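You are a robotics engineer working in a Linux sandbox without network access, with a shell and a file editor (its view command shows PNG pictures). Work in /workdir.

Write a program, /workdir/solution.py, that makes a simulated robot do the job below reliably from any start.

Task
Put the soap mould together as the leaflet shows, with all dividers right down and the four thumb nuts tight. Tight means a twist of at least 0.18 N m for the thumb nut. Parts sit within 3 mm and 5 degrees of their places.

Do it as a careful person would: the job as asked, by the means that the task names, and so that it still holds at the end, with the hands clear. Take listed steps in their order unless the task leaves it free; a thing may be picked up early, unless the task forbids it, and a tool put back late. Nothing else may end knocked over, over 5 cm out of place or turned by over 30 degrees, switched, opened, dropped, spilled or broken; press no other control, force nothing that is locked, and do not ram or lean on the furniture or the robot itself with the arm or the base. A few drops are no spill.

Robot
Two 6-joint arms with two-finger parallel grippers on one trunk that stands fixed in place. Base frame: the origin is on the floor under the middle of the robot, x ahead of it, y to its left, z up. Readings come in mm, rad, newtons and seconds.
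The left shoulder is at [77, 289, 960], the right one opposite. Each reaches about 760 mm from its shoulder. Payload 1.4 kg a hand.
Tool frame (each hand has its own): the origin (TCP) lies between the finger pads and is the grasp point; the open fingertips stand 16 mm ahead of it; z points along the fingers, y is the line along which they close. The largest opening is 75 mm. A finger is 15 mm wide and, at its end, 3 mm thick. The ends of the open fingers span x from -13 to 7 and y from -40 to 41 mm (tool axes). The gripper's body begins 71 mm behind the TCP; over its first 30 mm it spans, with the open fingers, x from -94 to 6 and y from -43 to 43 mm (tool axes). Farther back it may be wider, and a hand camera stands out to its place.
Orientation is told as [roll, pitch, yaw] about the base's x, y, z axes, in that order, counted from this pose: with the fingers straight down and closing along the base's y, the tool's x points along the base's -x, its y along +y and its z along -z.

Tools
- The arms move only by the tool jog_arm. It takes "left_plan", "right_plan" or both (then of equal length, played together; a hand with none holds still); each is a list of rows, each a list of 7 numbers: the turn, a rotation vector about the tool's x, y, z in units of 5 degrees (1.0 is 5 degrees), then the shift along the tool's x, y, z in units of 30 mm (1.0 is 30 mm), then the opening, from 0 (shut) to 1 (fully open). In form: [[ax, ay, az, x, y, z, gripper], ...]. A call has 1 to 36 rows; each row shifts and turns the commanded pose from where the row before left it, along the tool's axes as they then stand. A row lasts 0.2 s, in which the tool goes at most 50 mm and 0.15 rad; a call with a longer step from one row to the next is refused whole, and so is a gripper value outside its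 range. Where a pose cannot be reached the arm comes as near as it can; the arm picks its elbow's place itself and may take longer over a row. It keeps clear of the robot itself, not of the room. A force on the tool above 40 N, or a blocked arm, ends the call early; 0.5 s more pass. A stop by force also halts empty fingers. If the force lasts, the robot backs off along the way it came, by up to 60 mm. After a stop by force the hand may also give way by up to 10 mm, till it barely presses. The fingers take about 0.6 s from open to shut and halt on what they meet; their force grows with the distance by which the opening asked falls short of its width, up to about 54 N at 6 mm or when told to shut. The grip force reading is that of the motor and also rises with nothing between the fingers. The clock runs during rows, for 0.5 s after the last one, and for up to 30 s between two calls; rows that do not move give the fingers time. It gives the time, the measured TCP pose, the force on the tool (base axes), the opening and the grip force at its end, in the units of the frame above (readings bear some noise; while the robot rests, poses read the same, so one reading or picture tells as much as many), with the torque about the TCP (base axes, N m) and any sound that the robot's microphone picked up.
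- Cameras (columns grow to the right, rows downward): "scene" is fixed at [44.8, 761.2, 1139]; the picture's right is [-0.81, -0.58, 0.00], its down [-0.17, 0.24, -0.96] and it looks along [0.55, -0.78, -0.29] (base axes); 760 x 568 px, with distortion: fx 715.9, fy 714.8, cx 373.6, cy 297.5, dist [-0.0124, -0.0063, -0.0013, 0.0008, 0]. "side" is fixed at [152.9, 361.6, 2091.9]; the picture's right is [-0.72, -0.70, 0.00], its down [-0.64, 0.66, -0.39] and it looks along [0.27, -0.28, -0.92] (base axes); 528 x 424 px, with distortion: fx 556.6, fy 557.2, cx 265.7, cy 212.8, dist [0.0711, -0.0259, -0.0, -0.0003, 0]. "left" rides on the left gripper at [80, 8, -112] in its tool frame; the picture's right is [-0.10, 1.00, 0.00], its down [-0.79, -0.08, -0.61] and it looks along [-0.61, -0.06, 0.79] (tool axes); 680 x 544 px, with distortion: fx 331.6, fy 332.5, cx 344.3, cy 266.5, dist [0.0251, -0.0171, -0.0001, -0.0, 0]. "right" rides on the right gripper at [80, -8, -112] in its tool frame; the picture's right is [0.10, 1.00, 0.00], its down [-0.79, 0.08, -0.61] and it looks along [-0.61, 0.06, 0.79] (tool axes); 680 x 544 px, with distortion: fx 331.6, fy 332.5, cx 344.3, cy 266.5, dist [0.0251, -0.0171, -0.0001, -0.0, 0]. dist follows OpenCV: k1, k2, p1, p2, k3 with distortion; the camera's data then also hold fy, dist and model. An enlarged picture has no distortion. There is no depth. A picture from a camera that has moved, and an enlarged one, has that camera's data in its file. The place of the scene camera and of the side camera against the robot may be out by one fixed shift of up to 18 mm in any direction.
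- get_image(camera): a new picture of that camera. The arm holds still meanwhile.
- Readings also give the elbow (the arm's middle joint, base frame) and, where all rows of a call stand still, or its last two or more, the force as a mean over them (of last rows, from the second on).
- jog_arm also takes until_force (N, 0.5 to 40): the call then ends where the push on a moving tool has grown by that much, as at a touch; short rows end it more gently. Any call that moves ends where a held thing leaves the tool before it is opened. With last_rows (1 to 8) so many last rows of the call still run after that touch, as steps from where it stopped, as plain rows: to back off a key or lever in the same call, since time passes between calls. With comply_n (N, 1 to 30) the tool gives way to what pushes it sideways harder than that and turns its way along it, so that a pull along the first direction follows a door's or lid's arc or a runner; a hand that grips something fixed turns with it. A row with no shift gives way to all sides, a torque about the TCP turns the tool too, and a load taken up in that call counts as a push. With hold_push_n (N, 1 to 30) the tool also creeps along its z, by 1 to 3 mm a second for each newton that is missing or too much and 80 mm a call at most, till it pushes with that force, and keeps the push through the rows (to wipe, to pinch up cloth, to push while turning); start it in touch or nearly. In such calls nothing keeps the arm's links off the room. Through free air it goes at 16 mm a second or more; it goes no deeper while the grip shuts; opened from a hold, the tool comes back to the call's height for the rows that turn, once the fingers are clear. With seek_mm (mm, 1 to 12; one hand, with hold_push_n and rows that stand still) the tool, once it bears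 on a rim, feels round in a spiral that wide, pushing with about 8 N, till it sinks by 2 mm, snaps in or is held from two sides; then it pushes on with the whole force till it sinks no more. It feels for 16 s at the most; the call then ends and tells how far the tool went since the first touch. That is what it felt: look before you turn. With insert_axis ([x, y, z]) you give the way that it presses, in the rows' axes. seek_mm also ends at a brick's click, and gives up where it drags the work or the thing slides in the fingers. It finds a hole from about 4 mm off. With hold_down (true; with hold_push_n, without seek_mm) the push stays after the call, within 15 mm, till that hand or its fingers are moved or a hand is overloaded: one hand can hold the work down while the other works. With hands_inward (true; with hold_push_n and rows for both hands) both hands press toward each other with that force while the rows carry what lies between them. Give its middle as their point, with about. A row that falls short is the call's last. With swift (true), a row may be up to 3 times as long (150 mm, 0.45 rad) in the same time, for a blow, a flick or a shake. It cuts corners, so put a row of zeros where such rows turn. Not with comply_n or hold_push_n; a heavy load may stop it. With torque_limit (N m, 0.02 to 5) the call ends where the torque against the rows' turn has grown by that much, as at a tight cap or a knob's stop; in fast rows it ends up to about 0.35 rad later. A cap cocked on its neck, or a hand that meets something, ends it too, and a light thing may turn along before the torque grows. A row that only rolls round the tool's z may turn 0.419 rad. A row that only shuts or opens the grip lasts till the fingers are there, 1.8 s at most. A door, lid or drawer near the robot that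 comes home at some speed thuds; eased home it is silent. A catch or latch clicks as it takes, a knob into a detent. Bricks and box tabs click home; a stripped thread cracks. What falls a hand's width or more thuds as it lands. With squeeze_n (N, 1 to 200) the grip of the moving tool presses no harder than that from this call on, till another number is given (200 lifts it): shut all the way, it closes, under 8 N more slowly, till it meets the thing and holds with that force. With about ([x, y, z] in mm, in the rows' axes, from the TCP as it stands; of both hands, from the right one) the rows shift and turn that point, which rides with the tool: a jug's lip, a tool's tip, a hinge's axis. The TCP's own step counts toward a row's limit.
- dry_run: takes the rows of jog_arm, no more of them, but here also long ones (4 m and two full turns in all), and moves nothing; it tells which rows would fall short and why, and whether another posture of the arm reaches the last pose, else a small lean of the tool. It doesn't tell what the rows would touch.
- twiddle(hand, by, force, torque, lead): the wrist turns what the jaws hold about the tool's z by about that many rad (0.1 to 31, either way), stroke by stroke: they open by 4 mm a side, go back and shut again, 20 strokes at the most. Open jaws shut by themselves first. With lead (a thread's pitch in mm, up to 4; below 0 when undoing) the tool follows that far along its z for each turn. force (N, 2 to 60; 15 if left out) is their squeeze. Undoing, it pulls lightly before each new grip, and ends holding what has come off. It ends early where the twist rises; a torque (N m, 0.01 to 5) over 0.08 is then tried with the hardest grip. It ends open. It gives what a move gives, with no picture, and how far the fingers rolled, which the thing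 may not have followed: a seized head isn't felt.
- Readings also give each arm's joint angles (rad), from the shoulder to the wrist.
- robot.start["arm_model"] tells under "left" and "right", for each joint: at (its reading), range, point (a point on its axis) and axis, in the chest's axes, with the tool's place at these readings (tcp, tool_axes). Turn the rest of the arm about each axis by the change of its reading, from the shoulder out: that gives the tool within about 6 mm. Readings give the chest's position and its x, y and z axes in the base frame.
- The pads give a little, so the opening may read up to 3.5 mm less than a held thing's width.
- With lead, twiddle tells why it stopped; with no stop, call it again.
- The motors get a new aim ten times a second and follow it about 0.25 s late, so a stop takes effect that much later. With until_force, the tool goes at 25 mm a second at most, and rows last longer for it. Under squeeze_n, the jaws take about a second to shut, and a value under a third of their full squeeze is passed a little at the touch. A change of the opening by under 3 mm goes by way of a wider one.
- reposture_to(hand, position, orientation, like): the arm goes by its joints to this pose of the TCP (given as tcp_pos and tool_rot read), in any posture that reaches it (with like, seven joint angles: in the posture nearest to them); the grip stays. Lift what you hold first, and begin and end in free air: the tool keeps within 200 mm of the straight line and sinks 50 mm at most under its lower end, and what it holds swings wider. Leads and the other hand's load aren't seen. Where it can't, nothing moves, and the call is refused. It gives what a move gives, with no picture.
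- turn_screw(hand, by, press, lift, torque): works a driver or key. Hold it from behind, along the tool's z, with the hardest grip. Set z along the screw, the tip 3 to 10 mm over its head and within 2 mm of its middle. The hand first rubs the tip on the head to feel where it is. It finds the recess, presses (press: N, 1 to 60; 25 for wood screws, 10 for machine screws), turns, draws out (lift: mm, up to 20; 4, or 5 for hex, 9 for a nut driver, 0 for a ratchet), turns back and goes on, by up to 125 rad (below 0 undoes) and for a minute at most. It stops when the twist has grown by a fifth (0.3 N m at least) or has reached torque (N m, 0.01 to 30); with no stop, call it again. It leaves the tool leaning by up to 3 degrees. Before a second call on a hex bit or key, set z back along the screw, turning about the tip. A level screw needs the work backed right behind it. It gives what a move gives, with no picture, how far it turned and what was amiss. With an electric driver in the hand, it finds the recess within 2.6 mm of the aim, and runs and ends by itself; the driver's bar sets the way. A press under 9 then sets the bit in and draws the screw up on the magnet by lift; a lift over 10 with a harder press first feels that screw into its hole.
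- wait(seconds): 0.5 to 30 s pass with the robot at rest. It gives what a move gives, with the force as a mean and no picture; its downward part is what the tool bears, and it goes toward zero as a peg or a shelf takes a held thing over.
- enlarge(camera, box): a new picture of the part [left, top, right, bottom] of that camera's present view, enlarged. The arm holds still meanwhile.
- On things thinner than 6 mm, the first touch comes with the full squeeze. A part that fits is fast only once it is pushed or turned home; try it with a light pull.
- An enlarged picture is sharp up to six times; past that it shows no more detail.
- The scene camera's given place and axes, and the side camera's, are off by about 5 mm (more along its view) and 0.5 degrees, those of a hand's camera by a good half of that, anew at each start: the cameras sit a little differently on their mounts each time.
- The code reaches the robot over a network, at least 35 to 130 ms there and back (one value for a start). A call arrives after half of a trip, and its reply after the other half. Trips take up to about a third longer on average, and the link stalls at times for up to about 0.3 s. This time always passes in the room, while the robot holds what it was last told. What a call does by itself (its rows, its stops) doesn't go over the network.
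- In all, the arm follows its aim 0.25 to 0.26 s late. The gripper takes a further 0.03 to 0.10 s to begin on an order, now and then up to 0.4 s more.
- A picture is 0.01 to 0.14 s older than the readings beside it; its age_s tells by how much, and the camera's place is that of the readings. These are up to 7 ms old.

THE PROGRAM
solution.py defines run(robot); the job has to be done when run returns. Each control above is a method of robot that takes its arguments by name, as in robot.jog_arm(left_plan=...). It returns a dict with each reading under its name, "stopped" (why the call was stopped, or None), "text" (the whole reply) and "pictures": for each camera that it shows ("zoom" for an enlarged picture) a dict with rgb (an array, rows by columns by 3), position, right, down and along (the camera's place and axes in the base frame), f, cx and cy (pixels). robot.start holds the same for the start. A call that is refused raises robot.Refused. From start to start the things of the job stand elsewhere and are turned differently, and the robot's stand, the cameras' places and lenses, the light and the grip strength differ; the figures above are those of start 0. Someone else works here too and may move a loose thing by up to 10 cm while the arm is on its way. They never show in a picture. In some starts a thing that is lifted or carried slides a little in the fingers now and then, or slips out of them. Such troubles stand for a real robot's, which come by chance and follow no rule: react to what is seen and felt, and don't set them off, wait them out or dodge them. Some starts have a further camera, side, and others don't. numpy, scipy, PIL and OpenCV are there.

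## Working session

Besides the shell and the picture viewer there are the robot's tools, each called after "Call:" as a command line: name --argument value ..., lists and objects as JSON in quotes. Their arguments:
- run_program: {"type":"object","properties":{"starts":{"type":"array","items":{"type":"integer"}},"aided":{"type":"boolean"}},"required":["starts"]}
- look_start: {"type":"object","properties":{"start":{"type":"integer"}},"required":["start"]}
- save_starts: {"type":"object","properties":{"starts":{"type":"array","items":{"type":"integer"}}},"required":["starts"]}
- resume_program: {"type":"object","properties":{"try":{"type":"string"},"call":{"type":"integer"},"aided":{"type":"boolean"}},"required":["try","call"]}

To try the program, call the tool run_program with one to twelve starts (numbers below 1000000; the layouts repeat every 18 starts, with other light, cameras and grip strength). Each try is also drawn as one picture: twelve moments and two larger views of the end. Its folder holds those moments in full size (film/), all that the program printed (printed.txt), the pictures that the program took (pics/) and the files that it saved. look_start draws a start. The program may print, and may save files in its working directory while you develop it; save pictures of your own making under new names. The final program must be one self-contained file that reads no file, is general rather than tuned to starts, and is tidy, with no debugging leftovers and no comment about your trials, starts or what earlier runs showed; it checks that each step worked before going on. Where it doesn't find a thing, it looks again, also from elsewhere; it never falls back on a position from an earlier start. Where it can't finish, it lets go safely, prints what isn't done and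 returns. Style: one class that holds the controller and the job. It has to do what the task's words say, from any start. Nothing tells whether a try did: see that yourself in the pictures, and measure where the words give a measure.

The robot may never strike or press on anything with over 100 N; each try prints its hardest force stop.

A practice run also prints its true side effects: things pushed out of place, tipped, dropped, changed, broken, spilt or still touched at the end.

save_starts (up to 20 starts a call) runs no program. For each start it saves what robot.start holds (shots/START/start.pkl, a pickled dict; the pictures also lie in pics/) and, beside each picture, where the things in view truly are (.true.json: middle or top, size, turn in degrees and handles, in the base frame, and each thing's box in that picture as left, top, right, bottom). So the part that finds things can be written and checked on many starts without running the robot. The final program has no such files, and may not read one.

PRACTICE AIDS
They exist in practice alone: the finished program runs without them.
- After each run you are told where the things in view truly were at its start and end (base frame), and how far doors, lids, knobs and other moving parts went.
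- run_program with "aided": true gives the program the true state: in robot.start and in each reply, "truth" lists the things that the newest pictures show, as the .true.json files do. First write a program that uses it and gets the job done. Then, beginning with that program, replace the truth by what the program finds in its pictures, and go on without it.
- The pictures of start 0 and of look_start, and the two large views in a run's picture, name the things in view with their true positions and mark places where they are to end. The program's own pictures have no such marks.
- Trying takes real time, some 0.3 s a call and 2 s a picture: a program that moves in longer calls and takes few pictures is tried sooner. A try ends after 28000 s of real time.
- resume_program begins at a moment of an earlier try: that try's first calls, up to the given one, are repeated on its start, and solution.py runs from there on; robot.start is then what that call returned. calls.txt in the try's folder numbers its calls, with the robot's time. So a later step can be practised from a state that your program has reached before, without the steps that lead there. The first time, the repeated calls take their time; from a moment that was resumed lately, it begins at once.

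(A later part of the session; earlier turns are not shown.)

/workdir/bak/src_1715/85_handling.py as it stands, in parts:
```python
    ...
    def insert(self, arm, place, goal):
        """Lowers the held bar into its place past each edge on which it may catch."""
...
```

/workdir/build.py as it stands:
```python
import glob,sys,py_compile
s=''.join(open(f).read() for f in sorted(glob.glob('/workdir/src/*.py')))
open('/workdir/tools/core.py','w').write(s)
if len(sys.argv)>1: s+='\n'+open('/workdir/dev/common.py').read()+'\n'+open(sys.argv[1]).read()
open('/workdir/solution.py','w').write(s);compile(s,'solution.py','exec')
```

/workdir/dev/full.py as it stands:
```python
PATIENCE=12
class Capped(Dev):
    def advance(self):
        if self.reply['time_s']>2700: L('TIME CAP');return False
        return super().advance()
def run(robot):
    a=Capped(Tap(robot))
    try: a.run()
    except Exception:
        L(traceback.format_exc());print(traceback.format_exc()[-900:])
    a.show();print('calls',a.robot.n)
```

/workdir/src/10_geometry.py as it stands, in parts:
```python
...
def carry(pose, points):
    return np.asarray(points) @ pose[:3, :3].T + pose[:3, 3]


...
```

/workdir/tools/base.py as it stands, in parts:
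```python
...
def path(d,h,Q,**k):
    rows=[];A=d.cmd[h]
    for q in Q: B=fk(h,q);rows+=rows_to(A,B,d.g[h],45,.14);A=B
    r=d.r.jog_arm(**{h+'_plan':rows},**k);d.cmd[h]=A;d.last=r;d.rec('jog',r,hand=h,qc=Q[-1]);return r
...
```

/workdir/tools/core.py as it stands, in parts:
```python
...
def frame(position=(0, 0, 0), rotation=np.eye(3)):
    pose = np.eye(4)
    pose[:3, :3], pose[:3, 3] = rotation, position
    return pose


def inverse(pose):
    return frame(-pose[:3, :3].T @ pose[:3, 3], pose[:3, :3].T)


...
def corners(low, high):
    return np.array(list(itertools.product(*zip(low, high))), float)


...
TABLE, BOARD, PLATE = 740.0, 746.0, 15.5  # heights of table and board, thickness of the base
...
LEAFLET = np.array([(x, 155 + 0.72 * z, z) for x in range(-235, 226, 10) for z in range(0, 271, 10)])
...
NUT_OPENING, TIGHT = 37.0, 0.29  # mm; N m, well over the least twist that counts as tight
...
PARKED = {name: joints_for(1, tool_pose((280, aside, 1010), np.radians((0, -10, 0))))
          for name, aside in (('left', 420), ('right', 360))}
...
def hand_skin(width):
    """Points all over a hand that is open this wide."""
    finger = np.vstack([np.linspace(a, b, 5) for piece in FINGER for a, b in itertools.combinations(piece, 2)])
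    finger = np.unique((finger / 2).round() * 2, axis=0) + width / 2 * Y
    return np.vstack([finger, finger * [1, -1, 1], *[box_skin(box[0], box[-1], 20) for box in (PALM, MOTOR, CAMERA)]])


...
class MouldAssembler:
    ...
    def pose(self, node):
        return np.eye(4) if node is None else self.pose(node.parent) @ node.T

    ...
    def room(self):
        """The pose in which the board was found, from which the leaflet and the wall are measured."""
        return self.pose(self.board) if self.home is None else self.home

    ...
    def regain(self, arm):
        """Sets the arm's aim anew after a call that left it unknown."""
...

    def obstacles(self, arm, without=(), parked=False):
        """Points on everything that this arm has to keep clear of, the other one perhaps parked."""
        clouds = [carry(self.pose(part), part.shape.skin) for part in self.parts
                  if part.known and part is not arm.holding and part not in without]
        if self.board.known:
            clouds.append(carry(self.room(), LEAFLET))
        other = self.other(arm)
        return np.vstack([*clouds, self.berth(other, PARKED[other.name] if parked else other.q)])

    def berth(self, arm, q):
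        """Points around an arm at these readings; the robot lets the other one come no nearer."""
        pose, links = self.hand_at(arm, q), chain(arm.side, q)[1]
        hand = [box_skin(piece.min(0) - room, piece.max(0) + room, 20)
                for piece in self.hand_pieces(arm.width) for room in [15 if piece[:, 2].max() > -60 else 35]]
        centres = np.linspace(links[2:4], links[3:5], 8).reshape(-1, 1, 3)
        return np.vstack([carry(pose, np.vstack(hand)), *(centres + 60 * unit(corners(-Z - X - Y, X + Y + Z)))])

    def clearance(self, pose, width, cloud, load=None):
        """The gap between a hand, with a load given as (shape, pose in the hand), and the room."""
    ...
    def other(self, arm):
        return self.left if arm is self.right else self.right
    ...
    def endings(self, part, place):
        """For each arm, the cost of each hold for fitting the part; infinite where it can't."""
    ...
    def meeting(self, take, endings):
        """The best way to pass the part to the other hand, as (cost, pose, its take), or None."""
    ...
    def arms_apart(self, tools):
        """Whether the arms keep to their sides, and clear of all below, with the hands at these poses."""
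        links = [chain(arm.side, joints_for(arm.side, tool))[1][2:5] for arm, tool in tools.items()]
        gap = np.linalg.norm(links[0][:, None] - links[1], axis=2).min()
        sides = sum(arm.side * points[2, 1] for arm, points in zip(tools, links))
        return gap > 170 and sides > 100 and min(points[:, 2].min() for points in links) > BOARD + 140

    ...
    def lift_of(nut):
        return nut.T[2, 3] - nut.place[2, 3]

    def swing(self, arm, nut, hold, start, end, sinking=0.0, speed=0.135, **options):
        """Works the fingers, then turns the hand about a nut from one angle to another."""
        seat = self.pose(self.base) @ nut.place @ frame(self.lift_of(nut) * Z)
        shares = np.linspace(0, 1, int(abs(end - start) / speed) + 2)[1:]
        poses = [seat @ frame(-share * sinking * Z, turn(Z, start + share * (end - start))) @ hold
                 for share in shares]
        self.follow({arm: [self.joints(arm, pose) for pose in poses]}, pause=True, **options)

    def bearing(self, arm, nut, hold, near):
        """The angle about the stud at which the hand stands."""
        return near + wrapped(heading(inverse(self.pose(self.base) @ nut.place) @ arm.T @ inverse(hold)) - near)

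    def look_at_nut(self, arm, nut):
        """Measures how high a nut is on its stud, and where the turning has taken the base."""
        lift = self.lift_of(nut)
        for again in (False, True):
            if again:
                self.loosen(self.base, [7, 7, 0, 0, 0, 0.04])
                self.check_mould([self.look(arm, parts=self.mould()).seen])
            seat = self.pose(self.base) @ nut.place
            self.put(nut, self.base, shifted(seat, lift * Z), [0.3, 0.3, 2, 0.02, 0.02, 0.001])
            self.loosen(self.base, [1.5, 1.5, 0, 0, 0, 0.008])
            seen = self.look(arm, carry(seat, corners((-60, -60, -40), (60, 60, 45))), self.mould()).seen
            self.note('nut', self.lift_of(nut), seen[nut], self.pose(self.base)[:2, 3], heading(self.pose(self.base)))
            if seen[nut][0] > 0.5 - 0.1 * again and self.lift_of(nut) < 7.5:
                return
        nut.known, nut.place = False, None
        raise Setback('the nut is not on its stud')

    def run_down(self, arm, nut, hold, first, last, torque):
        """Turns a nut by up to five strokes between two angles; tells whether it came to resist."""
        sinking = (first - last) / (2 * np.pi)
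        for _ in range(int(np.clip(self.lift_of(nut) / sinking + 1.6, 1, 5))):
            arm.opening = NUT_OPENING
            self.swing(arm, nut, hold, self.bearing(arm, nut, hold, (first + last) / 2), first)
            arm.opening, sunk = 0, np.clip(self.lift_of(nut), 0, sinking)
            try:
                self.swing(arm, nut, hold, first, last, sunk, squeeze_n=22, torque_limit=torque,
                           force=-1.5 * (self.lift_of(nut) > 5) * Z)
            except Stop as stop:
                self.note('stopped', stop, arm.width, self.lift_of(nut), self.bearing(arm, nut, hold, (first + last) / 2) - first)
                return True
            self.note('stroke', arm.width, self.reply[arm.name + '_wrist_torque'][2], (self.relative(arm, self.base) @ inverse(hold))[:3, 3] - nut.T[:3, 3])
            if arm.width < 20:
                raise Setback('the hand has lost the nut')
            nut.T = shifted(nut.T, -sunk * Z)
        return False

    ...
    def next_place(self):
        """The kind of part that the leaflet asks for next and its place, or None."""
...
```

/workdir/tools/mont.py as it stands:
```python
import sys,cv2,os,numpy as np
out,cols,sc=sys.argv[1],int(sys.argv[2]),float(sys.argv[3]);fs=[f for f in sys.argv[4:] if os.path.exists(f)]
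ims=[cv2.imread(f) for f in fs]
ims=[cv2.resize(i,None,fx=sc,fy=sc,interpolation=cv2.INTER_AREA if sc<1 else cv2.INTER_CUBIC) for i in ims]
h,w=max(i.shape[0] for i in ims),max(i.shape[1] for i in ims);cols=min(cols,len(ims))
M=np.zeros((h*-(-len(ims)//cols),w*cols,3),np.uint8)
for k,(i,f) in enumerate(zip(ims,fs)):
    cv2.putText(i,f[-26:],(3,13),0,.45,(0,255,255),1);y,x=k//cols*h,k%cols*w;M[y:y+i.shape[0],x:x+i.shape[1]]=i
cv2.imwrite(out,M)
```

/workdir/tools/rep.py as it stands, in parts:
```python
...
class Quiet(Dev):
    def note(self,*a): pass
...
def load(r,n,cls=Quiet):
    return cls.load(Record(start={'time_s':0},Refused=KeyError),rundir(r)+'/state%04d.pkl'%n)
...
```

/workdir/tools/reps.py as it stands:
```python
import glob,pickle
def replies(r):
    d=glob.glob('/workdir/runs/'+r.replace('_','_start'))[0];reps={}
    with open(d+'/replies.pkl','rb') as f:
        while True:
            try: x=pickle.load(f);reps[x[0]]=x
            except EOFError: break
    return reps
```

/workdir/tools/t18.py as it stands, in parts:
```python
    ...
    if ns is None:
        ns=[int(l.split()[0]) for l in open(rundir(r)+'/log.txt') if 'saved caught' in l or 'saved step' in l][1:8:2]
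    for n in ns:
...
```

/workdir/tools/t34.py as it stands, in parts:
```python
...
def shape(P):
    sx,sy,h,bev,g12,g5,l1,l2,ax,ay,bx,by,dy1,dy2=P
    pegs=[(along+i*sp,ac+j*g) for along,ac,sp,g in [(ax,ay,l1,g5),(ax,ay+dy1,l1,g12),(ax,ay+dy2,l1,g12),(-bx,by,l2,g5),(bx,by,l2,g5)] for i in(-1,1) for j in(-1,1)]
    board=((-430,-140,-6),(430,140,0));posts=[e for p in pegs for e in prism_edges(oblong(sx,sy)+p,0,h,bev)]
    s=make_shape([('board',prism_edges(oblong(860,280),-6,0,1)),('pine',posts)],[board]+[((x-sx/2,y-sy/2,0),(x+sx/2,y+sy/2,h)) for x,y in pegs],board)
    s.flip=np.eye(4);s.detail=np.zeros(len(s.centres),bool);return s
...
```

```bash
cd /workdir && grep -v " look \|saved" runs/028_start74/log.txt | grep -B46 -A12 "the side could not be handed" | cut -c1-190
```

```text
147 301.8   go l 9 [ -1  -2   4 -12  -6   2] [  0   9   6 -14   0   0] [ 0.7 -0.6  1.1]
147 301.8 lowered [49. 58.] [0. 0. 0.] [[-0.5, 1.0, 48.9], [-0.4, 0.6, 55.8]]
149 301.8 seen [[-0.3, 0.8, 48.9], [-0.2, 0.6, 55.7]] [ 0.06 -0.01 -0.62  0.   -0.01 -0.  ]
150 305.6   go l 12 [-3  5 -6  3 -5  0] [  0  10   5 -15   0   0] [ 1.1  0.8 -0.5]
150 305.6 lowered [34. 43.] [-0.01  0.03  0.05] [[-0.7, 0.4, 35.0], [-0.6, -0.1, 43.1]]
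151 308.2   go l 9 [ 0  4 -9 18  2  2] [  0   7   3 -10   0   0] [-0.8  0.4 -0.8]
151 308.2 lowered [26. 34.] [-0.    0.17  0.13] [[-0.8, -0.5, 26.3], [-0.6, 0.5, 35.6]]
153 308.2 seen [[-0.5, -0.7, 26.6], [-0.3, 0.4, 35.4]] [ 0.22  0.07 -0.57 -0.   -0.01 -0.  ]
154 310.6   go l 6 [ -3   6 -18  19   2   4] [  0   9   3 -12   0   0] [2.1 0.8 0.6]
154 310.6 lowered [16 16] [0. 0. 0.] [[1.5, 0.1, 14.6], [1.5, 0.4, 16.2]]
155 313.0   go l 8 [ -2  15 -11  15   0  -6] [  0  11   2 -13   0   0] [-0.4  1.6 -5.3]
155 313.0 lowered [-5 -5] [0. 0. 0.] [[-1.7, -0.4, -0.5], [-1.7, -0.4, 1.0]]
157 315.9   go l 6 [ -1   7 -10   5  -1   1] [-19 -21   9  34 -10 -27] [ 1.2 -0.1 -0.7]
158 315.9 seen [[-1.6, -0.6, -0.2], [-1.6, -0.8, 1.2]] [-1.57 -0.2   0.53 -0.01  0.01 -0.  ]
160 315.9 seen [[-1.6, -1.1, -0.2], [-1.6, -0.4, 0.7]] [-1.66 -0.37  0.23 -0.01  0.   -0.01]
160 315.9 plan side left False 3.4 0.0 [-76.  -0.  -7.] 0.6283185307179586
161 323.2   go r 19 [-5 -7 -8 10  0 -3] [-287 -299  225  183  210  253] [-1.2 -0.9  3.6]
162 329.8   go l 22 [ 0  2 -8  3  0 -4] [-34 167 -93 -84 337 385] [ 1.4 -0.1  1.2]
164 332.6   go l 9 [ -2   4 -13  10   4  -5] [ -4  29 -29   0  -1  -5] [1.4 1.5 1.4]
165 334.2   go l 4 [ 0  8 -4  4  3  0] [ 1 -9  6  3  1  0] [-0.7  0.5 -3.4]
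166 336.8   go l 9 [  4   9 -19  17  -1   5] [  0  31 -25  -1   0  -2] [ 0.5 -2.6  0.2]
167 339.8   go l 11 [-5 -2 -9  5  2  3] [ -5  46 -51   6  -3  -2] [2.6 2.6 3.7]
168 340.7 gripped 11.2 [ 3.08 -2.56  0.95  0.    0.    0.01]
169 342.7   go l 6 [ 0  8 -4  0  0 -1] [  0 -12 -13  26   0   0] [ 0.1  0.1 -2.9]
169 342.7 risen 36 38.64870048660771
171 358.6   go l 58 [  7  33  11 -32  59 -42] [ 226  942 -352 -387 -385  646] [ -4.   -0.3 -24.1]
172 365.0   go r 28 [ 1  1  1 -9 -7 -1] [ 273  256  227 -935 -487   48] [-0.7  0.7  0.9]
175 370.9   go r 24 [ 46  39  -9 -62   1 -20] [  30   60   -6 -134   25   74] [-8.6 16.2 -4.8]
176 372.3   go r 3 [  8   7   3  18   6 -29] [ -1   2   7 -12 -12 -11] [-2.4  1.4 -6. ]
177 374.6   go r 8 [ 45  32  -9 -38  27 -34] [ 16  12 -12   2  17  -3] [-4.6 15.1 -6.3]
178 376.0   go r 3 [  8   1   7  28  12 -44] [  0   0   7  -5  -6 -14] [-2.3  0.7 -6.5]
179 378.4   go r 8 [ 47  24  -6 -23  36 -47] [ 16  10 -10   4  19  -7] [-4.6 15.1 -6.1]
179 378.4 SETBACK the hand does not get to the side
181 386.4   go r 31 [ -6  -3   2  23 -11  11] [-300 -327 -252 1143  508 -161] [-5.8  2.6  0.2]
182 391.3   go l 16 [ -1  27  -7 -18  80 -26] [   1   55  144 -422   12   31] [  8.7   0.9 -18.9]
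184 393.4   go l 3 [  2  10  18 -16  77 -19] [ 0  7 -2 -4 22 -7] [  1.8   0.6 -18.5]
185 400.1   go r 29 [-14 -21  -7  15  -3  13] [ 265  300  246 -982 -450 -159] [ 4.9 -4.   7.9]
192 412.0 SETBACK stopped in row 34 (right hand): the force on the tool passed its limit at 40 N (the readings are from after the stop); the commanded pose is now the measured one
194 415.0   go r 6 [  0   0 -13  27  -1  11] [-36 -24  13  21 -36 -11] [ 1.5  0.4 -1.1]
195 422.4   go r 33 [ -2   1   1  19 -12   8] [-247 -287 -303 1249  590   73] [-4.2  2.9 -0.5]
196 425.3   go l 7 [  8   4  16 -12  28   3] [  0  93   0 -93   0   0] [-2.9 -2.7 -8.8]
198 434.4   go r 36 [-18 -10  -8  -1  -4  16] [  259   439   262 -1186  -404  -149] [ 6.8 -4.7  6. ]
206 444.1   go r 11 [-13  -5   3  -5 -25  16] [ 16  29 -39 -14  16  18] [-1.  -3.2  2.2]
207 446.3   go r 7 [ 23  10  -7   1 -61  -8] [ 17  15 -27   4  11  14] [-15.6  12.9  -1.5]
208 447.2 gripped 0.0 [  8.04 -16.95 -10.49   0.08   0.05   0.01]
210 450.4   go r 7 [-1 -9 -4  8  1 12] [-41 -31  48  -7 -40 -12] [ 1.3 -0.1  3. ]
210 450.4 SETBACK the side could not be handed over
212 459.6   go r 33 [-4  0  7 17  5  5] [-330 -274 -332 1262  480  192] [-5.9 -0.1 -1.8]
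213 463.6   go l 12 [ -2  12  30 -39  75  -6] [   0  199    0 -199    0    0] [ -0.3  -0.3 -22. ]
215 465.8   go l 3 [  2  11  10   5  82 -19] [  0   2   9 -12  20   0] [  0.2  -2.8 -19.9]
216 471.9   go r 26 [-14 -14  -9  12 -11  11] [ 204  128  336 -838 -433  -79] [ 3.1 -2.8  6.1]
223 479.6   go r 12 [-15 -12  15   6   4   1] [ 24  22 -11 -40  23  30] [-0.7 -6.2 -1.3]
224 481.4   go r 5 [-2 -8 -5 20 -2 19] [-25 -24  13  29 -17 -15] [-0.7 -0.4  1.6]
225 484.0   go r 9 [-1 -7 -6  9  5  6] [ 20  19 -14 -17  20  24] [ 1.9 -0.2  2.6]
226 486.8   go r 10 [-1  0  4 -9  2  3] [ 24  26 -20 -19  22  18] [ 0.2 -0.7  0.1]
227 487.7 gripped 11.5 [-0.22  0.04  0.54 -0.    0.   -0.  ]
229 495.1   go l 28 [  0  -3   3  25   3 -22] [ -48   99 -167  433   15 -365] [-2.6  0.4  1.3]
230 501.5   go l 28 [-2  2  1 -7  1 -7] [-304 -444  144   14  612 -696] [ 1.1  1.6 -0.7]
232 510.6   go r 37 [-4 -5  4 13  0 15] [ 206  421 -620  728  391 -218] [-2.3 -3.8  1.3]
```

View /workdir/runs/028_start74/film.png

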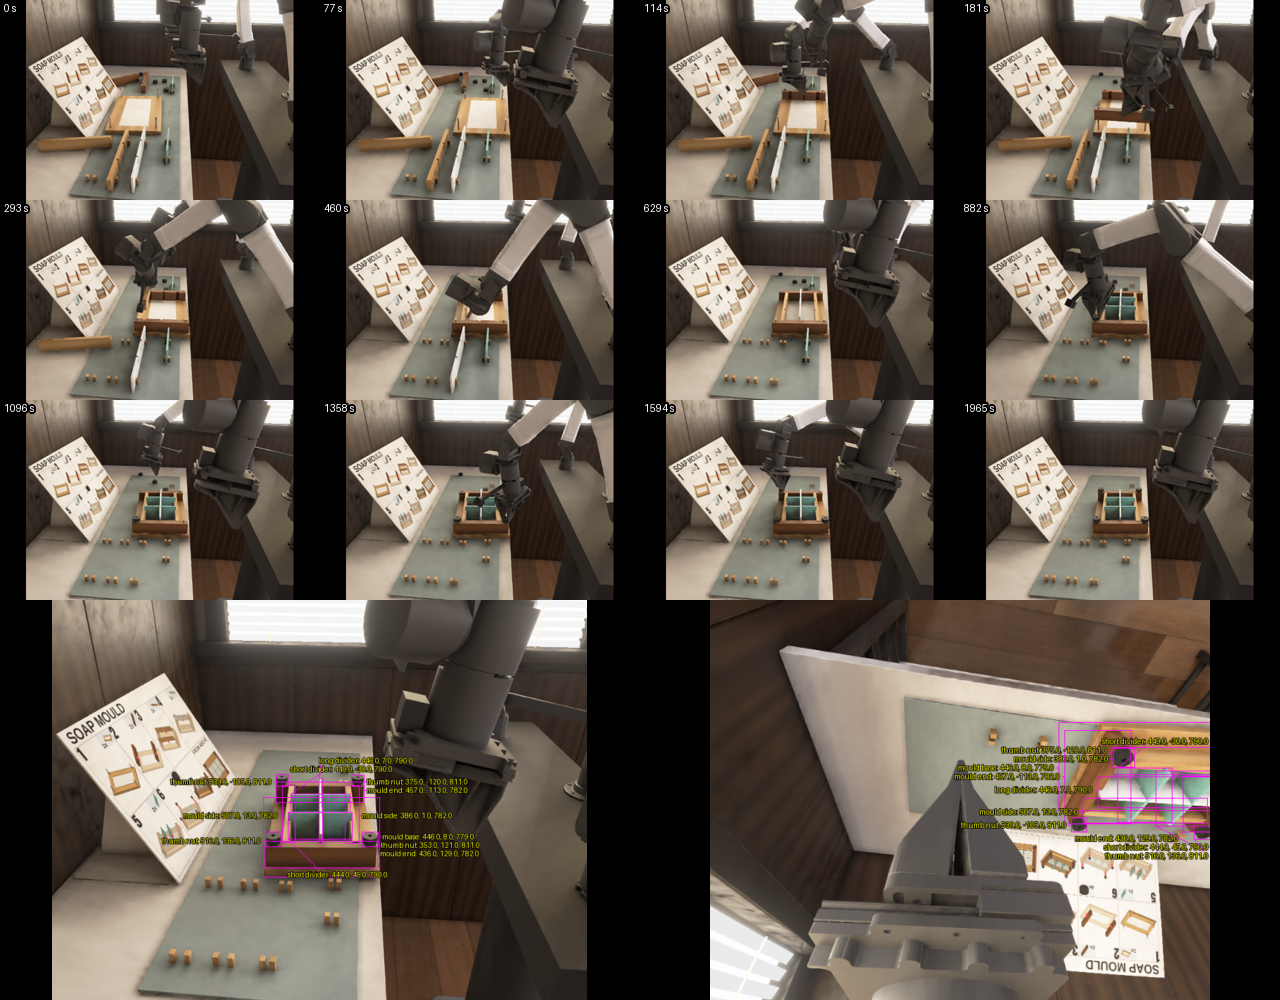

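```bash
cd /workdir && ls runs/028_start74/ | grep "^o01[7-9]\|^o02[0-2]" | tr '\n' ' '; awk '$1>=170 && $1<=226' runs/028_start74/log.txt | grep " look " | cut -c1-200; cd runs/028_start74 && python3 ../../tools/mont.py ../../v/m.jpg 3 0.75 $(ls | grep "^o01[7-9]\|^o02[0-2]" | head -6)
```

```text
o0173_r.jpg o0174_l.jpg o0186_r.jpg o0189_l.jpg o0199_r.jpg o0205_l.jpg o0217_r.jpg o0222_l.jpg 173 365.0 look right si 0.85/60
174 365.0 look left si 0.87/55
186 400.1 look right si 0.92/48 SLID [0.  0.  0.  0.  0.1 0. ]
189 403.0 look left si 0.77/56
199 434.4 look right si 0.95/37
205 441.1 look left si 0.80/53
217 471.9 look right si 0.97/40
222 476.3 look left si 0.85/44
```

View /workdir/v/m.jpg

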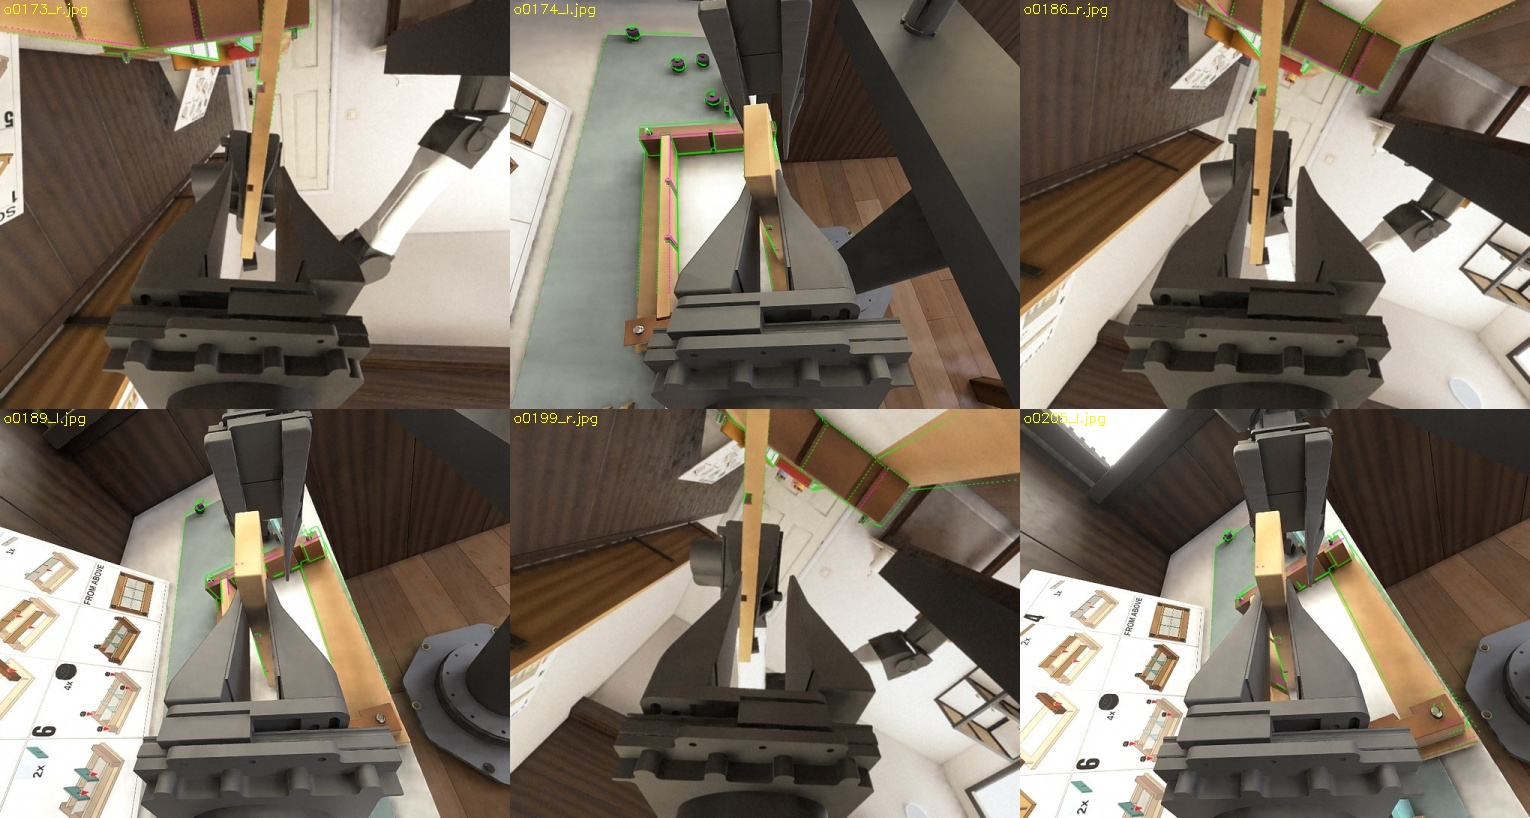

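```bash
cd /workdir && cat src/80_planning.py | sed -n '/def meeting/,/def plan/p'; cat tools/rep.py | head -40; ls runs/028_start74 | grep "^state0[12]" | tr '\n' ' '; python3 - <<'EOF'
import sys
sys.path.insert(0,'/workdir/tools')
from reps import replies
import numpy as np
np.set_printoptions(suppress=True,precision=3,linewidth=200)
R=replies('028_74')
for n in (169,170,171,172,175,182,183,184,185,190,191,192,193,196,213,214,215):
    x=R[n]; k,a,r=x[-3:]
    print(n,k,[ (s,len(a[s+'_plan'])) for s in ('left','right') if s+'_plan' in a],np.array(r['left_joint angles']),r['left_tcp_pos'],r['left_force'],r['left_wrist_torque'],'|',r['right_tcp_pos'],r['right_force'])
    if n in(171,192): print([l for l in r['text'].split('\n') if not l.startswith(('left_','right_','chest','time'))])
EOF
```

```text
    def meeting(self, take, endings):
        """The best way to pass the part to the other hand, as (cost, pose, its take), or None."""
        holds, giver, taker = HOLDS[take.part.name], take.arm, self.other(take.arm)
        later = np.where(holds.tools[:, 2, 2] < -0.6, REGRIP + 1 + holds.costs, np.inf)
        onward, poses, options = np.minimum(endings[taker], later), MEETINGS @ inverse(take.hold), []
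        offers = self.strain(giver, MEETINGS, MEETINGS @ frame(-45 * Z)) + 1 + MEETINGS[:, 2, 2]
        poses, offers = poses[offers < np.inf], offers[offers < np.inf]
        fingers = carry(take.hold, hand_skin(take.width + 6))
        for index in cheapest(onward, 300):
            tool, width = holds.tools[index], holds.widths[index]
            if all(hand_gap(carry(inverse(tool @ frame(-back * Z)), fingers), width + 16) > room
                   for back, room in ((0, 4), (25, 8), (50, 8))):
                costs = offers + self.strain(taker, poses @ tool, poses @ tool @ frame(-50 * Z))
                for spot in cheapest(costs, 8):
                    if self.arms_apart({giver: poses[spot] @ take.hold, taker: poses[spot] @ tool}):
                        options.append((costs[spot] + onward[index], poses[spot], Record(
                            arm=taker, part=take.part, hold=tool, width=width, excess=0, opening=width + 16,
                            direct=endings[taker][index] <= later[index], origin=None, tries=0)))
                        break
            if len(options) == 6:
                break
        return min(options, key=lambda option: option[0], default=None)

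    def arms_apart(self, tools):
        """Whether the arms keep to their sides, and clear of all below, with the hands at these poses."""
        links = [chain(arm.side, joints_for(arm.side, tool))[1][2:5] for arm, tool in tools.items()]
        gap = np.linalg.norm(links[0][:, None] - links[1], axis=2).min()
        sides = sum(arm.side * points[2, 1] for arm, points in zip(tools, links))
        return gap > 170 and sides > 100 and min(points[:, 2].min() for points in links) > BOARD + 140

    def plan(self, parts, place):
# offline access to a dev run: states and pictures by call number
import sys,os;sys.path.insert(0,'/workdir/tools')
from off import *
import core
_src=open('/workdir/dev/common.py').read().replace("open('log.txt','w')","sys.stdout")
exec(_src)
def rundir(r): return r if '/' in r else glob.glob('/workdir/runs/'+r.replace('_','_start'))[0]
_maps={}
def picture(r,n):
    d=rundir(r)
    if d not in _maps:
        calls=[int(l.split()[0]) for l in open(d+'/calls.txt') if 'enlarge' in l]
        fs=sorted(glob.glob(d+'/pics/*zoom.png'),key=lambda f:int(os.path.basename(f).split('_')[0]))
        _maps[d]=dict(zip(calls[-len(fs):],fs))
    return pic(_maps[d][n])
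class Quiet(Dev):
    def note(self,*a): pass
    def save(self,*a): pass
def load(r,n,cls=Quiet):
    return cls.load(Record(start={'time_s':0},Refused=KeyError),rundir(r)+'/state%04d.pkl'%n)
def states(r): return sorted(int(f[-8:-4]) for f in glob.glob(rundir(r)+'/state*.pkl'))
def reading_camera(p):
    return frame(p['position'],Rotation.from_matrix(np.array([p['right'],p['down'],p['along']]).T).as_matrix())
def whose(a,p):
    return min(a.arms,key=lambda arm:np.linalg.norm(a.pose(arm.camera)[:3,3]-p['position']))
from reps import replies
_R={}
def at(r,n,cls=Quiet):
    """the last saved state before call n, with the readings brought up to n"""
    if r not in _R: _R[r]=replies(r)
    s=[x for x in states(r) if x<n][-1];a=load(r,s,cls)
    for k in range(s+1,n+1):
        if 'left_tcp_pos' in _R[r][k][3]: a.read(_R[r][k][3])
    return a
def view_at(a,r,n):
    p=picture(r,n);return a.new_view(a.left if _R[r][n][2]['camera']=='left' else a.right,p)
def confirms(r):
    """call numbers of the pictures from the hover before a pick"""
    out=[];armed=None
    for l in open(rundir(r)+'/log.txt'):
state0112.pkl state0116.pkl state0120.pkl state0125.pkl state0130.pkl state0135.pkl state0140.pkl state0142.pkl state0160.pkl state0169.pkl state0174.pkl state0180.pkl state0189.pkl state0194.pkl state0205.pkl state0211.pkl state0222.pkl state0230.pkl state0252.pkl state0262.pkl state0275.pkl state0280.pkl state0293.pkl 169 jog_arm [('left', 7)] [0.188 0.972 0.    1.101 0.52  1.745 0.278] [623.7, 210.2, 816.7] [0.9, 0.5, -4.7] [-0.02, -0.05, 0.01] | [279.4, -359.7, 1006.1] [3.3, -0.2, 1.3]
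170 jog_arm [('left', 36)] [-0.08  -0.37   0.     2.147  1.304  0.838  1.021] [234.8, 174.5, 1041.2] [3.9, 0.2, 1.7] [0.13, -0.05, -0.04] | [278.9, -360.1, 1005.7] [3.9, -0.5, 1.3]
171 jog_arm [('left', 32)] [0.157 0.569 0.    1.754 0.93  0.412 1.684] [404.8, 73.5, 958.5] [-5.9, 2.8, 7.4] [0.55, 0.29, -0.17] | [278.6, -359.9, 1005.6] [3.7, -0.2, 0.6]
["left joints allow a turn about the tool's z of: [3.84, -0.349]"]
172 jog_arm [('right', 29)] [0.161 0.571 0.    1.752 0.925 0.408 1.686] [404.8, 71.9, 958.4] [-5.4, 2.8, 7.5] [0.36, 0.31, -0.09] | [373.8, -21.8, 893.7] [2.5, -1.7, 4.0]
175 jog_arm [('right', 25)] [0.162 0.572 0.    1.751 0.922 0.407 1.686] [405.1, 71.2, 958.4] [-5.2, 1.8, 6.4] [0.47, 0.32, -0.12] | [380.2, -9.4, 889.3] [-4.3, -16.9, 15.1]
182 jog_arm [('left', 17)] [0.166 0.422 0.    2.149 0.068 0.356 1.798] [390.6, 71.5, 951.5] [-3.8, 3.8, 10.4] [0.45, 0.19, 0.1] | [285.9, -362.7, 1010.5] [-0.3, 1.3, -3.2]
183 reposture_to [] [0.164 0.421 0.    2.149 0.068 0.347 1.799] [390.5, 72.1, 953.3] [-2.5, -0.8, 0.2] [0.14, -0.08, 0.1] | [286.0, -362.7, 1010.6] [0.4, 1.3, -3.8]
184 jog_arm [('left', 4)] [0.162 0.44  0.    2.124 0.066 0.36  1.792] [397.5, 71.8, 951.1] [-9.1, 0.5, 6.5] [0.19, 0.36, 0.04] | [286.0, -362.8, 1010.8] [0.8, 1.4, -3.2]
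185 jog_arm [('right', 30)] [0.162 0.443 0.    2.121 0.059 0.358 1.787] [398.4, 71.3, 950.5] [-8.1, 0.8, 5.3] [-0.04, 0.28, 0.0] | [396.1, -24.2, 885.8] [0.7, -1.5, 4.4]
190 jog_arm [('right', 34)] [0.164 0.445 0.    2.119 0.049 0.36  1.782] [399.5, 71.0, 950.9] [-0.3, 1.2, 1.2] [0.22, -0.01, 0.06] | [414.8, -9.5, 890.7] [0.0, -2.3, 1.9]
191 reposture_to [] [0.162 0.445 0.    2.119 0.051 0.36  1.782] [399.6, 71.0, 951.1] [-3.5, -0.5, -0.4] [0.07, -0.03, 0.04] | [414.9, -9.8, 891.0] [0.2, -1.4, 2.0]
192 reposture_to [] [0.162 0.445 0.    2.117 0.051 0.36  1.782] [399.6, 71.0, 951.1] [-2.0, -1.5, -0.9] [0.01, -0.06, 0.01] | [415.2, -9.7, 891.1] [0.0, -1.9, 2.2]
['stops so far: 1, the hardest at 40 N']
193 jog_arm [('left', 2)] [0.162 0.445 0.    2.117 0.051 0.36  1.782] [399.6, 71.0, 951.2] [-2.1, -0.8, -1.3] [-0.01, -0.07, 0.02] | [415.3, -9.6, 891.1] [0.9, -1.8, 1.9]
196 jog_arm [('left', 8)] [0.145 0.569 0.    2.025 0.096 0.236 1.576] [403.3, 76.3, 941.5] [-6.7, -0.3, 5.0] [0.26, 0.16, 0.09] | [284.3, -363.1, 1010.9] [0.4, 1.1, -4.1]
213 jog_arm [('left', 14)] [0.325 0.723 0.    1.791 0.279 0.094 1.941] [402.7, 5.8, 955.1] [-6.7, 3.3, 7.1] [0.48, 0.08, -0.02] | [286.0, -360.2, 1012.3] [0.8, 0.6, -2.9]
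214 reposture_to [] [0.323 0.724 0.    1.787 0.288 0.089 1.937] [403.6, 6.5, 955.8] [-3.7, 0.1, 1.0] [-0.07, -0.04, 0.07] | [286.1, -360.3, 1012.3] [1.3, 0.8, -2.4]
215 jog_arm [('left', 4)] [0.321 0.723 0.    1.81  0.236 0.086 1.955] [402.2, 8.3, 952.9] [0.9, 0.3, 8.1] [0.03, 0.21, -0.02] | [286.1, -360.3, 1012.4] [0.8, 0.1, -1.7]
```

```bash
cd /workdir && grep -n "MEETINGS" -B1 -A7 src/10_geometry.py | cut -c1-170; cat > tools/t80.py <<'EOF'
from rep import *
for f in sorted(glob.glob('/workdir/runs/02[148]_start*/log.txt')):
    r=f.split('/')[3].replace('start','')
    for l in open(f):
        if 'saved offer' in l:
            n=int(l.split()[0])
            try: a=load(r,n)
            except Exception as e: continue
            arm=[x for x in a.arms if x.holding][0];p=arm.holding
            cloud=np.vstack([carry(a.pose(q),q.shape.skin) for q in a.parts if q.known and q is not p])
            print(r,n,p.name,arm.name,'lowest',carry(a.pose(p),p.shape.corners)[:,2].min().round(),'clear',round(a.clearance(arm.T,arm.width,cloud,(p.shape,p.T)),1),'taker',round(a.clearance(a.other(arm).T,30,cloud),1))
EOF
cd tools && python3 t80.py
```

```text
395-SEARCHES = [(0, 1, 2, 3), (4, 5, 2, 0)]
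396:MEETINGS = np.array([tool_pose(position, np.radians(angles)) for position in itertools.product(
397-    (330, 400), (-70, 0, 70), (930,)) for angles in itertools.product(
398-    range(-80, 81, 20), range(-80, 81, 20), range(-100, 101, 25))])  # where a hand offers a part
399-PARKED = {name: joints_for(1, tool_pose((280, aside, 1010), np.radians((0, -10, 0))))
400-          for name, aside in (('left', 420), ('right', 360))}
401-
402-
403-def hand_gap(points, width):
021_30 91 end right lowest 866.0 clear 59.0 taker 154.7
024_55 73 end right lowest 865.0 clear 42.0 taker 57.7
024_55 181 side left lowest 758.0 clear -2.4 taker 15.9
024_56 147 side left lowest 761.0 clear 0.9 taker 6.6
024_56 161 side left lowest 762.0 clear 2.2 taker 7.8
024_56 174 side left lowest 762.0 clear 1.6 taker 5.6
024_58 121 side left lowest 810.0 clear 9.5 taker 37.8
024_68 72 end right lowest 893.0 clear 57.9 taker 116.7
024_71 82 end right lowest 848.0 clear 26.5 taker 167.0
028_72 96 end right lowest 787.0 clear -3.3 taker 75.4
028_73 79 end right lowest 869.0 clear 44.8 taker 96.3
028_73 192 side left lowest 761.0 clear 0.5 taker 15.9
028_74 174 side left lowest 761.0 clear 0.3 taker 0.1
028_74 189 side left lowest 762.0 clear 1.4 taker 7.0
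028_74 205 side left lowest 761.0 clear 0.4 taker 1.2
028_74 222 side left lowest 762.0 clear 1.5 taker 36.1
028_75 153 side left lowest 740.0 clear 1.8 taker 16.3
028_76 126 side left lowest 808.0 clear 5.1 taker 33.4
028_80 86 end right lowest 863.0 clear 48.5 taker 59.7
```

```bash
cd /workdir && cat src/80_planning.py | sed -n '1,/def meeting/p'; cat src/80_planning.py | sed -n '/def plan/,$p'
```

```text
    # ------------------------------------------------------------------------ planning

    def opening_for(self, tool, width, cloud):
        """The opening with which the hand can come to this pose and leave it, or None."""
        for gap in (9, 6, 4):
            if all(self.clearance(tool @ frame(-back * Z), width + 2 * gap, cloud) > 2
                   for back in (0, 20, 45)):
                return min(width + 2 * gap, OPENING)
        return None

    def reach(self, arm, tools, rise):
        """The cost of coming down to tool poses from a height and of backing off from them."""
        costs = self.strain(arm, tools, tools @ frame(-45 * Z), shifted(tools, rise * Z))
        return np.where(tools[..., 2, 2] < -0.5, costs, np.inf)

    def placing_costs(self, arm, part, place, tools):
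        """For each hold, the cost of fitting the part in its place and the symmetry it takes."""
        if part.name == 'nut':
            return self.screwing_costs(arm, place, tools)
        goals = self.pose(self.base) @ place @ SYMMETRIES[part.name]
        costs = 1.5 * self.reach(arm, goals[:, None] @ tools, STAGES[part.name][0].lifts.mean() + 20)
        return costs.min(0), goals[costs.argmin(0)]

    def endings(self, part, place):
        """For each arm, the cost of each hold for fitting the part; infinite where it can't."""
        holds, endings = HOLDS[part.name], {}
        for arm in self.arms:
            cloud = self.obstacles(arm, [part], parked=True)
            costs, goals = self.placing_costs(arm, part, place, holds.tools)
            endings[arm] = np.full(len(costs), np.inf)
            for index in cheapest(costs + holds.costs, 200):
                if self.clearance(goals[index] @ holds.tools[index], holds.widths[index] + 12, cloud) > 2:
                    endings[arm][index] = costs[index] + holds.costs[index]
        return endings

    def takes(self, arm, part, onward, count):
        """The best ways to pick the part up, given what each hold costs afterwards."""
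        holds, cloud, found = HOLDS[part.name], self.obstacles(arm, [part], parked=True), {}
        tools = self.pose(part) @ holds.skewed
        costs = self.reach(arm, tools, 36) + holds.skew_costs + onward[:, None]
        if self.in_rack(part) is not None:  # a bar that is held askew jams between the pegs
            costs[holds.excess > 0] = np.inf
        for missed in self.misses:
            costs += 1.5 * np.all(abs(tools - missed) < (0.2, 0.2, 0.2, 25), (-1, -2))
        for index, skew in cheapest(costs, 400):
            family, width, excess = holds.families[index], holds.widths[index], holds.excess[index, skew]
            if family not in found and (opening := self.opening_for(tools[index, skew], width + excess, cloud)):
                found[family] = Record(arm=arm, part=part, cost=costs[index, skew], hold=holds.tools[index],
                                       on_part=holds.skewed[index, skew], width=width, excess=excess,
                                       opening=opening, direct=False, origin=self.pose(part), tries=0)
            if len(found) == count:
                break
        return list(found.values())

    def spots(self, part):
        """Free and level poses on the board or the base where the part can wait upright."""
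        cloud, size, poses = self.obstacles(self.left, [part], parked=True), part.shape.size, []
        centres = carry(self.pose(self.board), np.mgrid[-330:331:30, -120:61:30, 0:1].reshape(3, -1).T)
        if all(other.name == 'end' for other in self.kit if other.done):
            on_base = carry(self.pose(self.base), np.mgrid[-70:71:35, -40:41:40, 0:1].reshape(3, -1).T)
            centres = np.vstack([centres, on_base])
        elif part.name == 'nut':
            ledges = np.mgrid[-75:76:25, -86:87:172, 0:1].reshape(3, -1).T
            centres = np.vstack([centres, carry(self.pose(self.base), ledges)])
        feet, around = (corners(-reach, reach)[::2] for reach in (0.35 * size + 4, np.maximum(0.5 * size + 12, 34 * (part.name == 'nut'))))
        for centre in centres:
            near = cloud[np.linalg.norm(cloud - centre, axis=1) < size[0] / 2 + 60]
            for angle in np.radians(np.arange(0, 360, 30 if part.name != 'nut' else 360)):
                pose = self.pose(self.base) @ frame(rotation=turn(Z, angle))
                pose[:3, 3] = centre + size[2] / 2 * Z
                if (np.all(abs(self.floor(carry(pose, feet)) - centre[2]) < 2)
                        and np.all(self.floor(carry(pose, around)) < centre[2] + 2)
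                        and box_distance(carry(inverse(pose), near), part.shape.bounds[None]) > min(14, size[0] / 6)):
                    poses.append(pose)
        return np.array(poses).reshape(-1, 4, 4)

    def releases(self, take):
        """The poses, relative to its upright rest, in which a part may be let go, and their costs.

        A nut that is let go leaning tips onto its foot, or else comes to lie nearer to upright.
        """
        kind, outline, hand = take.part.name, take.part.shape.corners, np.vstack(self.hand_pieces(take.width))
        floor, poses, costs = outline[:, 2].min(), [], []
        for tilt in np.radians(np.arange(-84, 85, 12) if kind == 'nut' else [0]):
            rotation = turn(take.hold[:3, 1], tilt)
            pose = frame((floor - (outline @ rotation[2]).min()) * Z, rotation)
            lean, gap = np.arccos(-(pose @ take.hold)[2, 2].clip(-1, 1)), carry(pose @ take.hold, hand)[:, 2].min() - floor
            poses += list(SYMMETRIES[kind] @ pose)
            costs += [2 * abs(tilt) + REGRIP * (abs(tilt) > 0.45) + 3 * max(0, lean - 0.65) if gap > 0 else np.inf]
        return np.array(poses), np.repeat(costs, len(SYMMETRIES[kind]))

    def stopover(self, take, spots, endings):
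        """The best spot to leave the part for a better hold, as (cost, pose, opening), or None."""
        holds, cloud, options = HOLDS[take.part.name], self.obstacles(take.arm, [take.part], parked=True), []
        releases, extra = self.releases(take)
        poses = spots[:, None] @ releases
        seconds = [(arm, index) for arm in self.arms for index in cheapest(endings[arm], 54)]
        _, back, height = carry(inverse(self.pose(self.board)), spots[:, :3, 3]).T
        brink = (height > PLATE) | (back < -75)  # from where a tipping nut may fall
        before = self.reach(take.arm, poses @ take.hold, 30) + np.outer(1 + 3 * brink, extra)
        after = np.array([endings[arm][index] + self.reach(arm, spots @ holds.tools[index], 30)
                          for arm, index in seconds] + [np.full(len(spots), np.inf)]).T
        for spot in cheapest(before.min(1) + after.min(1), 50):
            firsts = ((before[spot, k], poses[spot, k], opening) for k in cheapest(before[spot], 8)
                      if (opening := self.opening_for(poses[spot, k] @ take.hold, take.width, cloud)))
            laters = (after[spot, k] for k in cheapest(after[spot], 16) if self.opening_for(
                spots[spot] @ holds.tools[seconds[k][1]], holds.widths[seconds[k][1]], cloud))
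            if (first := next(firsts, None)) and (later := next(laters, None)) is not None:
                options.append((first[0] + later, *first[1:]))
            if len(options) == 3:
                break
        return min(options, key=lambda option: option[0], default=None)

    def meeting(self, take, endings):
    def plan(self, parts, place):
        """The best way to pick up one of the parts: for its place, a stop on the way or a handover."""
        endings, holds = self.endings(parts[0], place), HOLDS[parts[0].name]
        options = [take for part in parts for arm in self.arms
                   for take in self.takes(arm, part, endings[arm], 1)]
        for take in options:
            take.direct = True
        for part in parts:
            if min([take.cost for take in options], default=np.inf) > REGRIP:
                spots = self.spots(part)
                for take in [take for arm in self.arms
                             for take in self.takes(arm, part, np.where(holds.upright, REGRIP + holds.costs / 2, np.inf), 5)]:
                    stop = self.stopover(take, spots, endings)
                    take.cost += stop[0] if stop else np.inf
                    options.append(take)
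        if all(take.cost == np.inf for take in options):
            for take in [take for part in parts for arm in self.arms
                         for take in self.takes(arm, part, REGRIP + holds.costs / 3, 10)]:
                meeting = self.meeting(take, endings)
                take.cost += meeting[0] if meeting else np.inf
                options.append(take)
        best = min(options, key=lambda take: take.cost, default=None)
        return best if best and best.cost < np.inf else None
```

```bash
cd /workdir && cat > /tmp/e.py <<'EOF'
import sys
sys.path.insert(0,'/workdir/tools'); from ed import *
sub('10','''    (330, 400), (-70, 0, 70), (930,)) for''','''    (330, 400), (-70, 0, 70), (930, 1010)) for''')
sub('80','''        poses, offers = poses[offers < np.inf], offers[offers < np.inf]
        fingers = carry(take.hold, hand_skin(take.width + 6))
''','''        lowest = poses[:, 2, 3] + (poses[:, 2, :3] @ take.part.shape.corners.T).min(1)
        free = (offers < np.inf) & (lowest > BOARD + 95)
        poses, offers = poses[free], offers[free]
        fingers, cloud = carry(take.hold, hand_skin(take.width + 6)), self.furnishings([take.part])
''')
sub('80','''                    if self.arms_apart({giver: poses[spot] @ take.hold, taker: poses[spot] @ tool}):
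''','''                    tools = {giver: poses[spot] @ take.hold, taker: poses[spot] @ tool}
                    if self.arms_apart(tools) and all(self.clearance(tools[arm], width + 16, cloud, load) > 18 for arm, load in (
                            (giver, (take.part.shape, inverse(take.hold))), (taker, None))):
''')
sub('50','''    def obstacles(self, arm, without=(), parked=False):
        """Points on everything that this arm has to keep clear of, the other one perhaps parked."""
        clouds = [carry(self.pose(part), part.shape.skin) for part in self.parts
                  if part.known and part is not arm.holding and part not in without]
        if self.board.known:
            clouds.append(carry(self.room(), LEAFLET))
        other = self.other(arm)
        return np.vstack([*clouds, self.berth(other, PARKED[other.name] if parked else other.q)])
''','''    def furnishings(self, without=()):
        """Points on the leaflet and on the known parts."""
        clouds = [carry(self.pose(part), part.shape.skin) for part in self.parts if part.known and part not in without]
        return np.vstack([*clouds, carry(self.room(), LEAFLET) if self.board.known else np.zeros((0, 3))])

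    def obstacles(self, arm, without=(), parked=False):
        """Points on everything that this arm has to keep clear of, the other one perhaps parked."""
        other = self.other(arm)
        return np.vstack([self.furnishings([arm.holding, *without]),
                          self.berth(other, PARKED[other.name] if parked else other.q)])
''')
sub('87','''    def look_at_nut(''','''    def swing_back(self, arm, nut, hold, middle, angle):
        """Turns the open hand to an angle; where its aim has drifted off the nut, sets that anew."""
        arm.opening = NUT_OPENING
        self.swing(arm, nut, hold, self.bearing(arm, nut, hold, middle), angle)
        seat = self.pose(self.base) @ nut.place @ frame(self.lift_of(nut) * Z)
        if np.linalg.norm((arm.T @ inverse(hold) - seat)[:3, 3]) > 5:
            self.note('drifted', (arm.T @ inverse(hold) - seat)[:3, 3])
            self.regain(arm)
            self.swing(arm, nut, hold, self.bearing(arm, nut, hold, middle), angle)

    def look_at_nut(''')
sub('87','''            arm.opening = NUT_OPENING
            self.swing(arm, nut, hold, self.bearing(arm, nut, hold, (first + last) / 2), first)
''','''            self.swing_back(arm, nut, hold, (first + last) / 2, first)
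''')
sub('87','''            arm.opening = NUT_OPENING
            self.swing(arm, nut, hold, self.bearing(arm, nut, hold, middle), middle + 0.3)
''','''            self.swing_back(arm, nut, hold, middle, middle + 0.3)
''')
EOF
python3 /tmp/e.py && python3 build.py dev/full.py && cat > tools/t81.py <<'EOF'
from rep import *
import time
for f in sorted(glob.glob('/workdir/runs/02[148]_start*/log.txt')):
    r=f.split('/')[3].replace('start','');last=None
    for l in open(f):
        if 'saved step' in l or 'saved setback' in l: last=int(l.split()[0])
        if 'saved offer' in l:
            try: a=load(r,last)
            except Exception as e: continue
            arm=[x for x in a.arms if x.holding][0];p=arm.holding;take=arm.take;take.hold=inverse(p.T)
            kind,place=a.next_place();t=time.time()
            m=a.meeting(take,a.endings(p,place))
            if m is None: print(r,last,p.name,'NONE',round(time.time()-t,1));continue
            print(r,last,p.name,arm.name,'cost',round(m[0],1),'giver',(m[1]@take.hold)[:3,3].round(),'lowest',carry(m[1],p.shape.corners)[:,2].min().round(),'direct',m[2].direct,round(time.time()-t,1))
EOF
cd tools && python3 t81.py
```

```text
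021_30 82 end right cost 0.4 giver [330. -70. 930.] lowest 865.0 direct True 0.4
024_55 67 end right cost 0.9 giver [400.   0. 930.] lowest 870.0 direct True 0.2
024_55 172 side left cost 0.9 giver [ 400.   -0. 1010.] lowest 864.0 direct True 0.4
024_56 135 side left cost 0.6 giver [ 400.   -0. 1010.] lowest 859.0 direct True 0.5
024_56 154 side left cost 0.8 giver [ 330.   70. 1010.] lowest 930.0 direct True 0.5
024_56 168 side left cost 1.3 giver [ 400.   70. 1010.] lowest 929.0 direct True 0.5
024_58 117 side left cost 0.1 giver [330.  70. 930.] lowest 860.0 direct True 0.5
024_68 61 end right cost 0.9 giver [400.  -0. 930.] lowest 896.0 direct True 0.3
024_71 72 end right cost 1.5 giver [400.   0. 930.] lowest 852.0 direct True 0.3
028_72 91 end right cost 0.4 giver [ 330.  -70. 1010.] lowest 865.0 direct True 0.2
028_73 73 end right cost 0.9 giver [400.  -0. 930.] lowest 872.0 direct True 0.2
028_73 185 side left cost 0.9 giver [ 400.    0. 1010.] lowest 863.0 direct True 0.5
028_74 169 side left cost 0.6 giver [ 400.   -0. 1010.] lowest 858.0 direct True 0.5
028_74 180 side left cost 0.8 giver [ 330.   70. 1010.] lowest 929.0 direct True 0.5
028_74 194 side left cost 1.2 giver [ 400.   70. 1010.] lowest 929.0 direct True 0.5
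028_74 211 side left cost 1.3 giver [ 400.   70. 1010.] lowest 929.0 direct True 0.5
028_75 139 side left cost 0.9 giver [ 400.    0. 1010.] lowest 864.0 direct True 0.4
028_76 122 side left cost 0.1 giver [330.  70. 930.] lowest 860.0 direct True 0.5
028_80 76 end right cost 1.0 giver [ 400.  -70. 1010.] lowest 950.0 direct True 0.2
```

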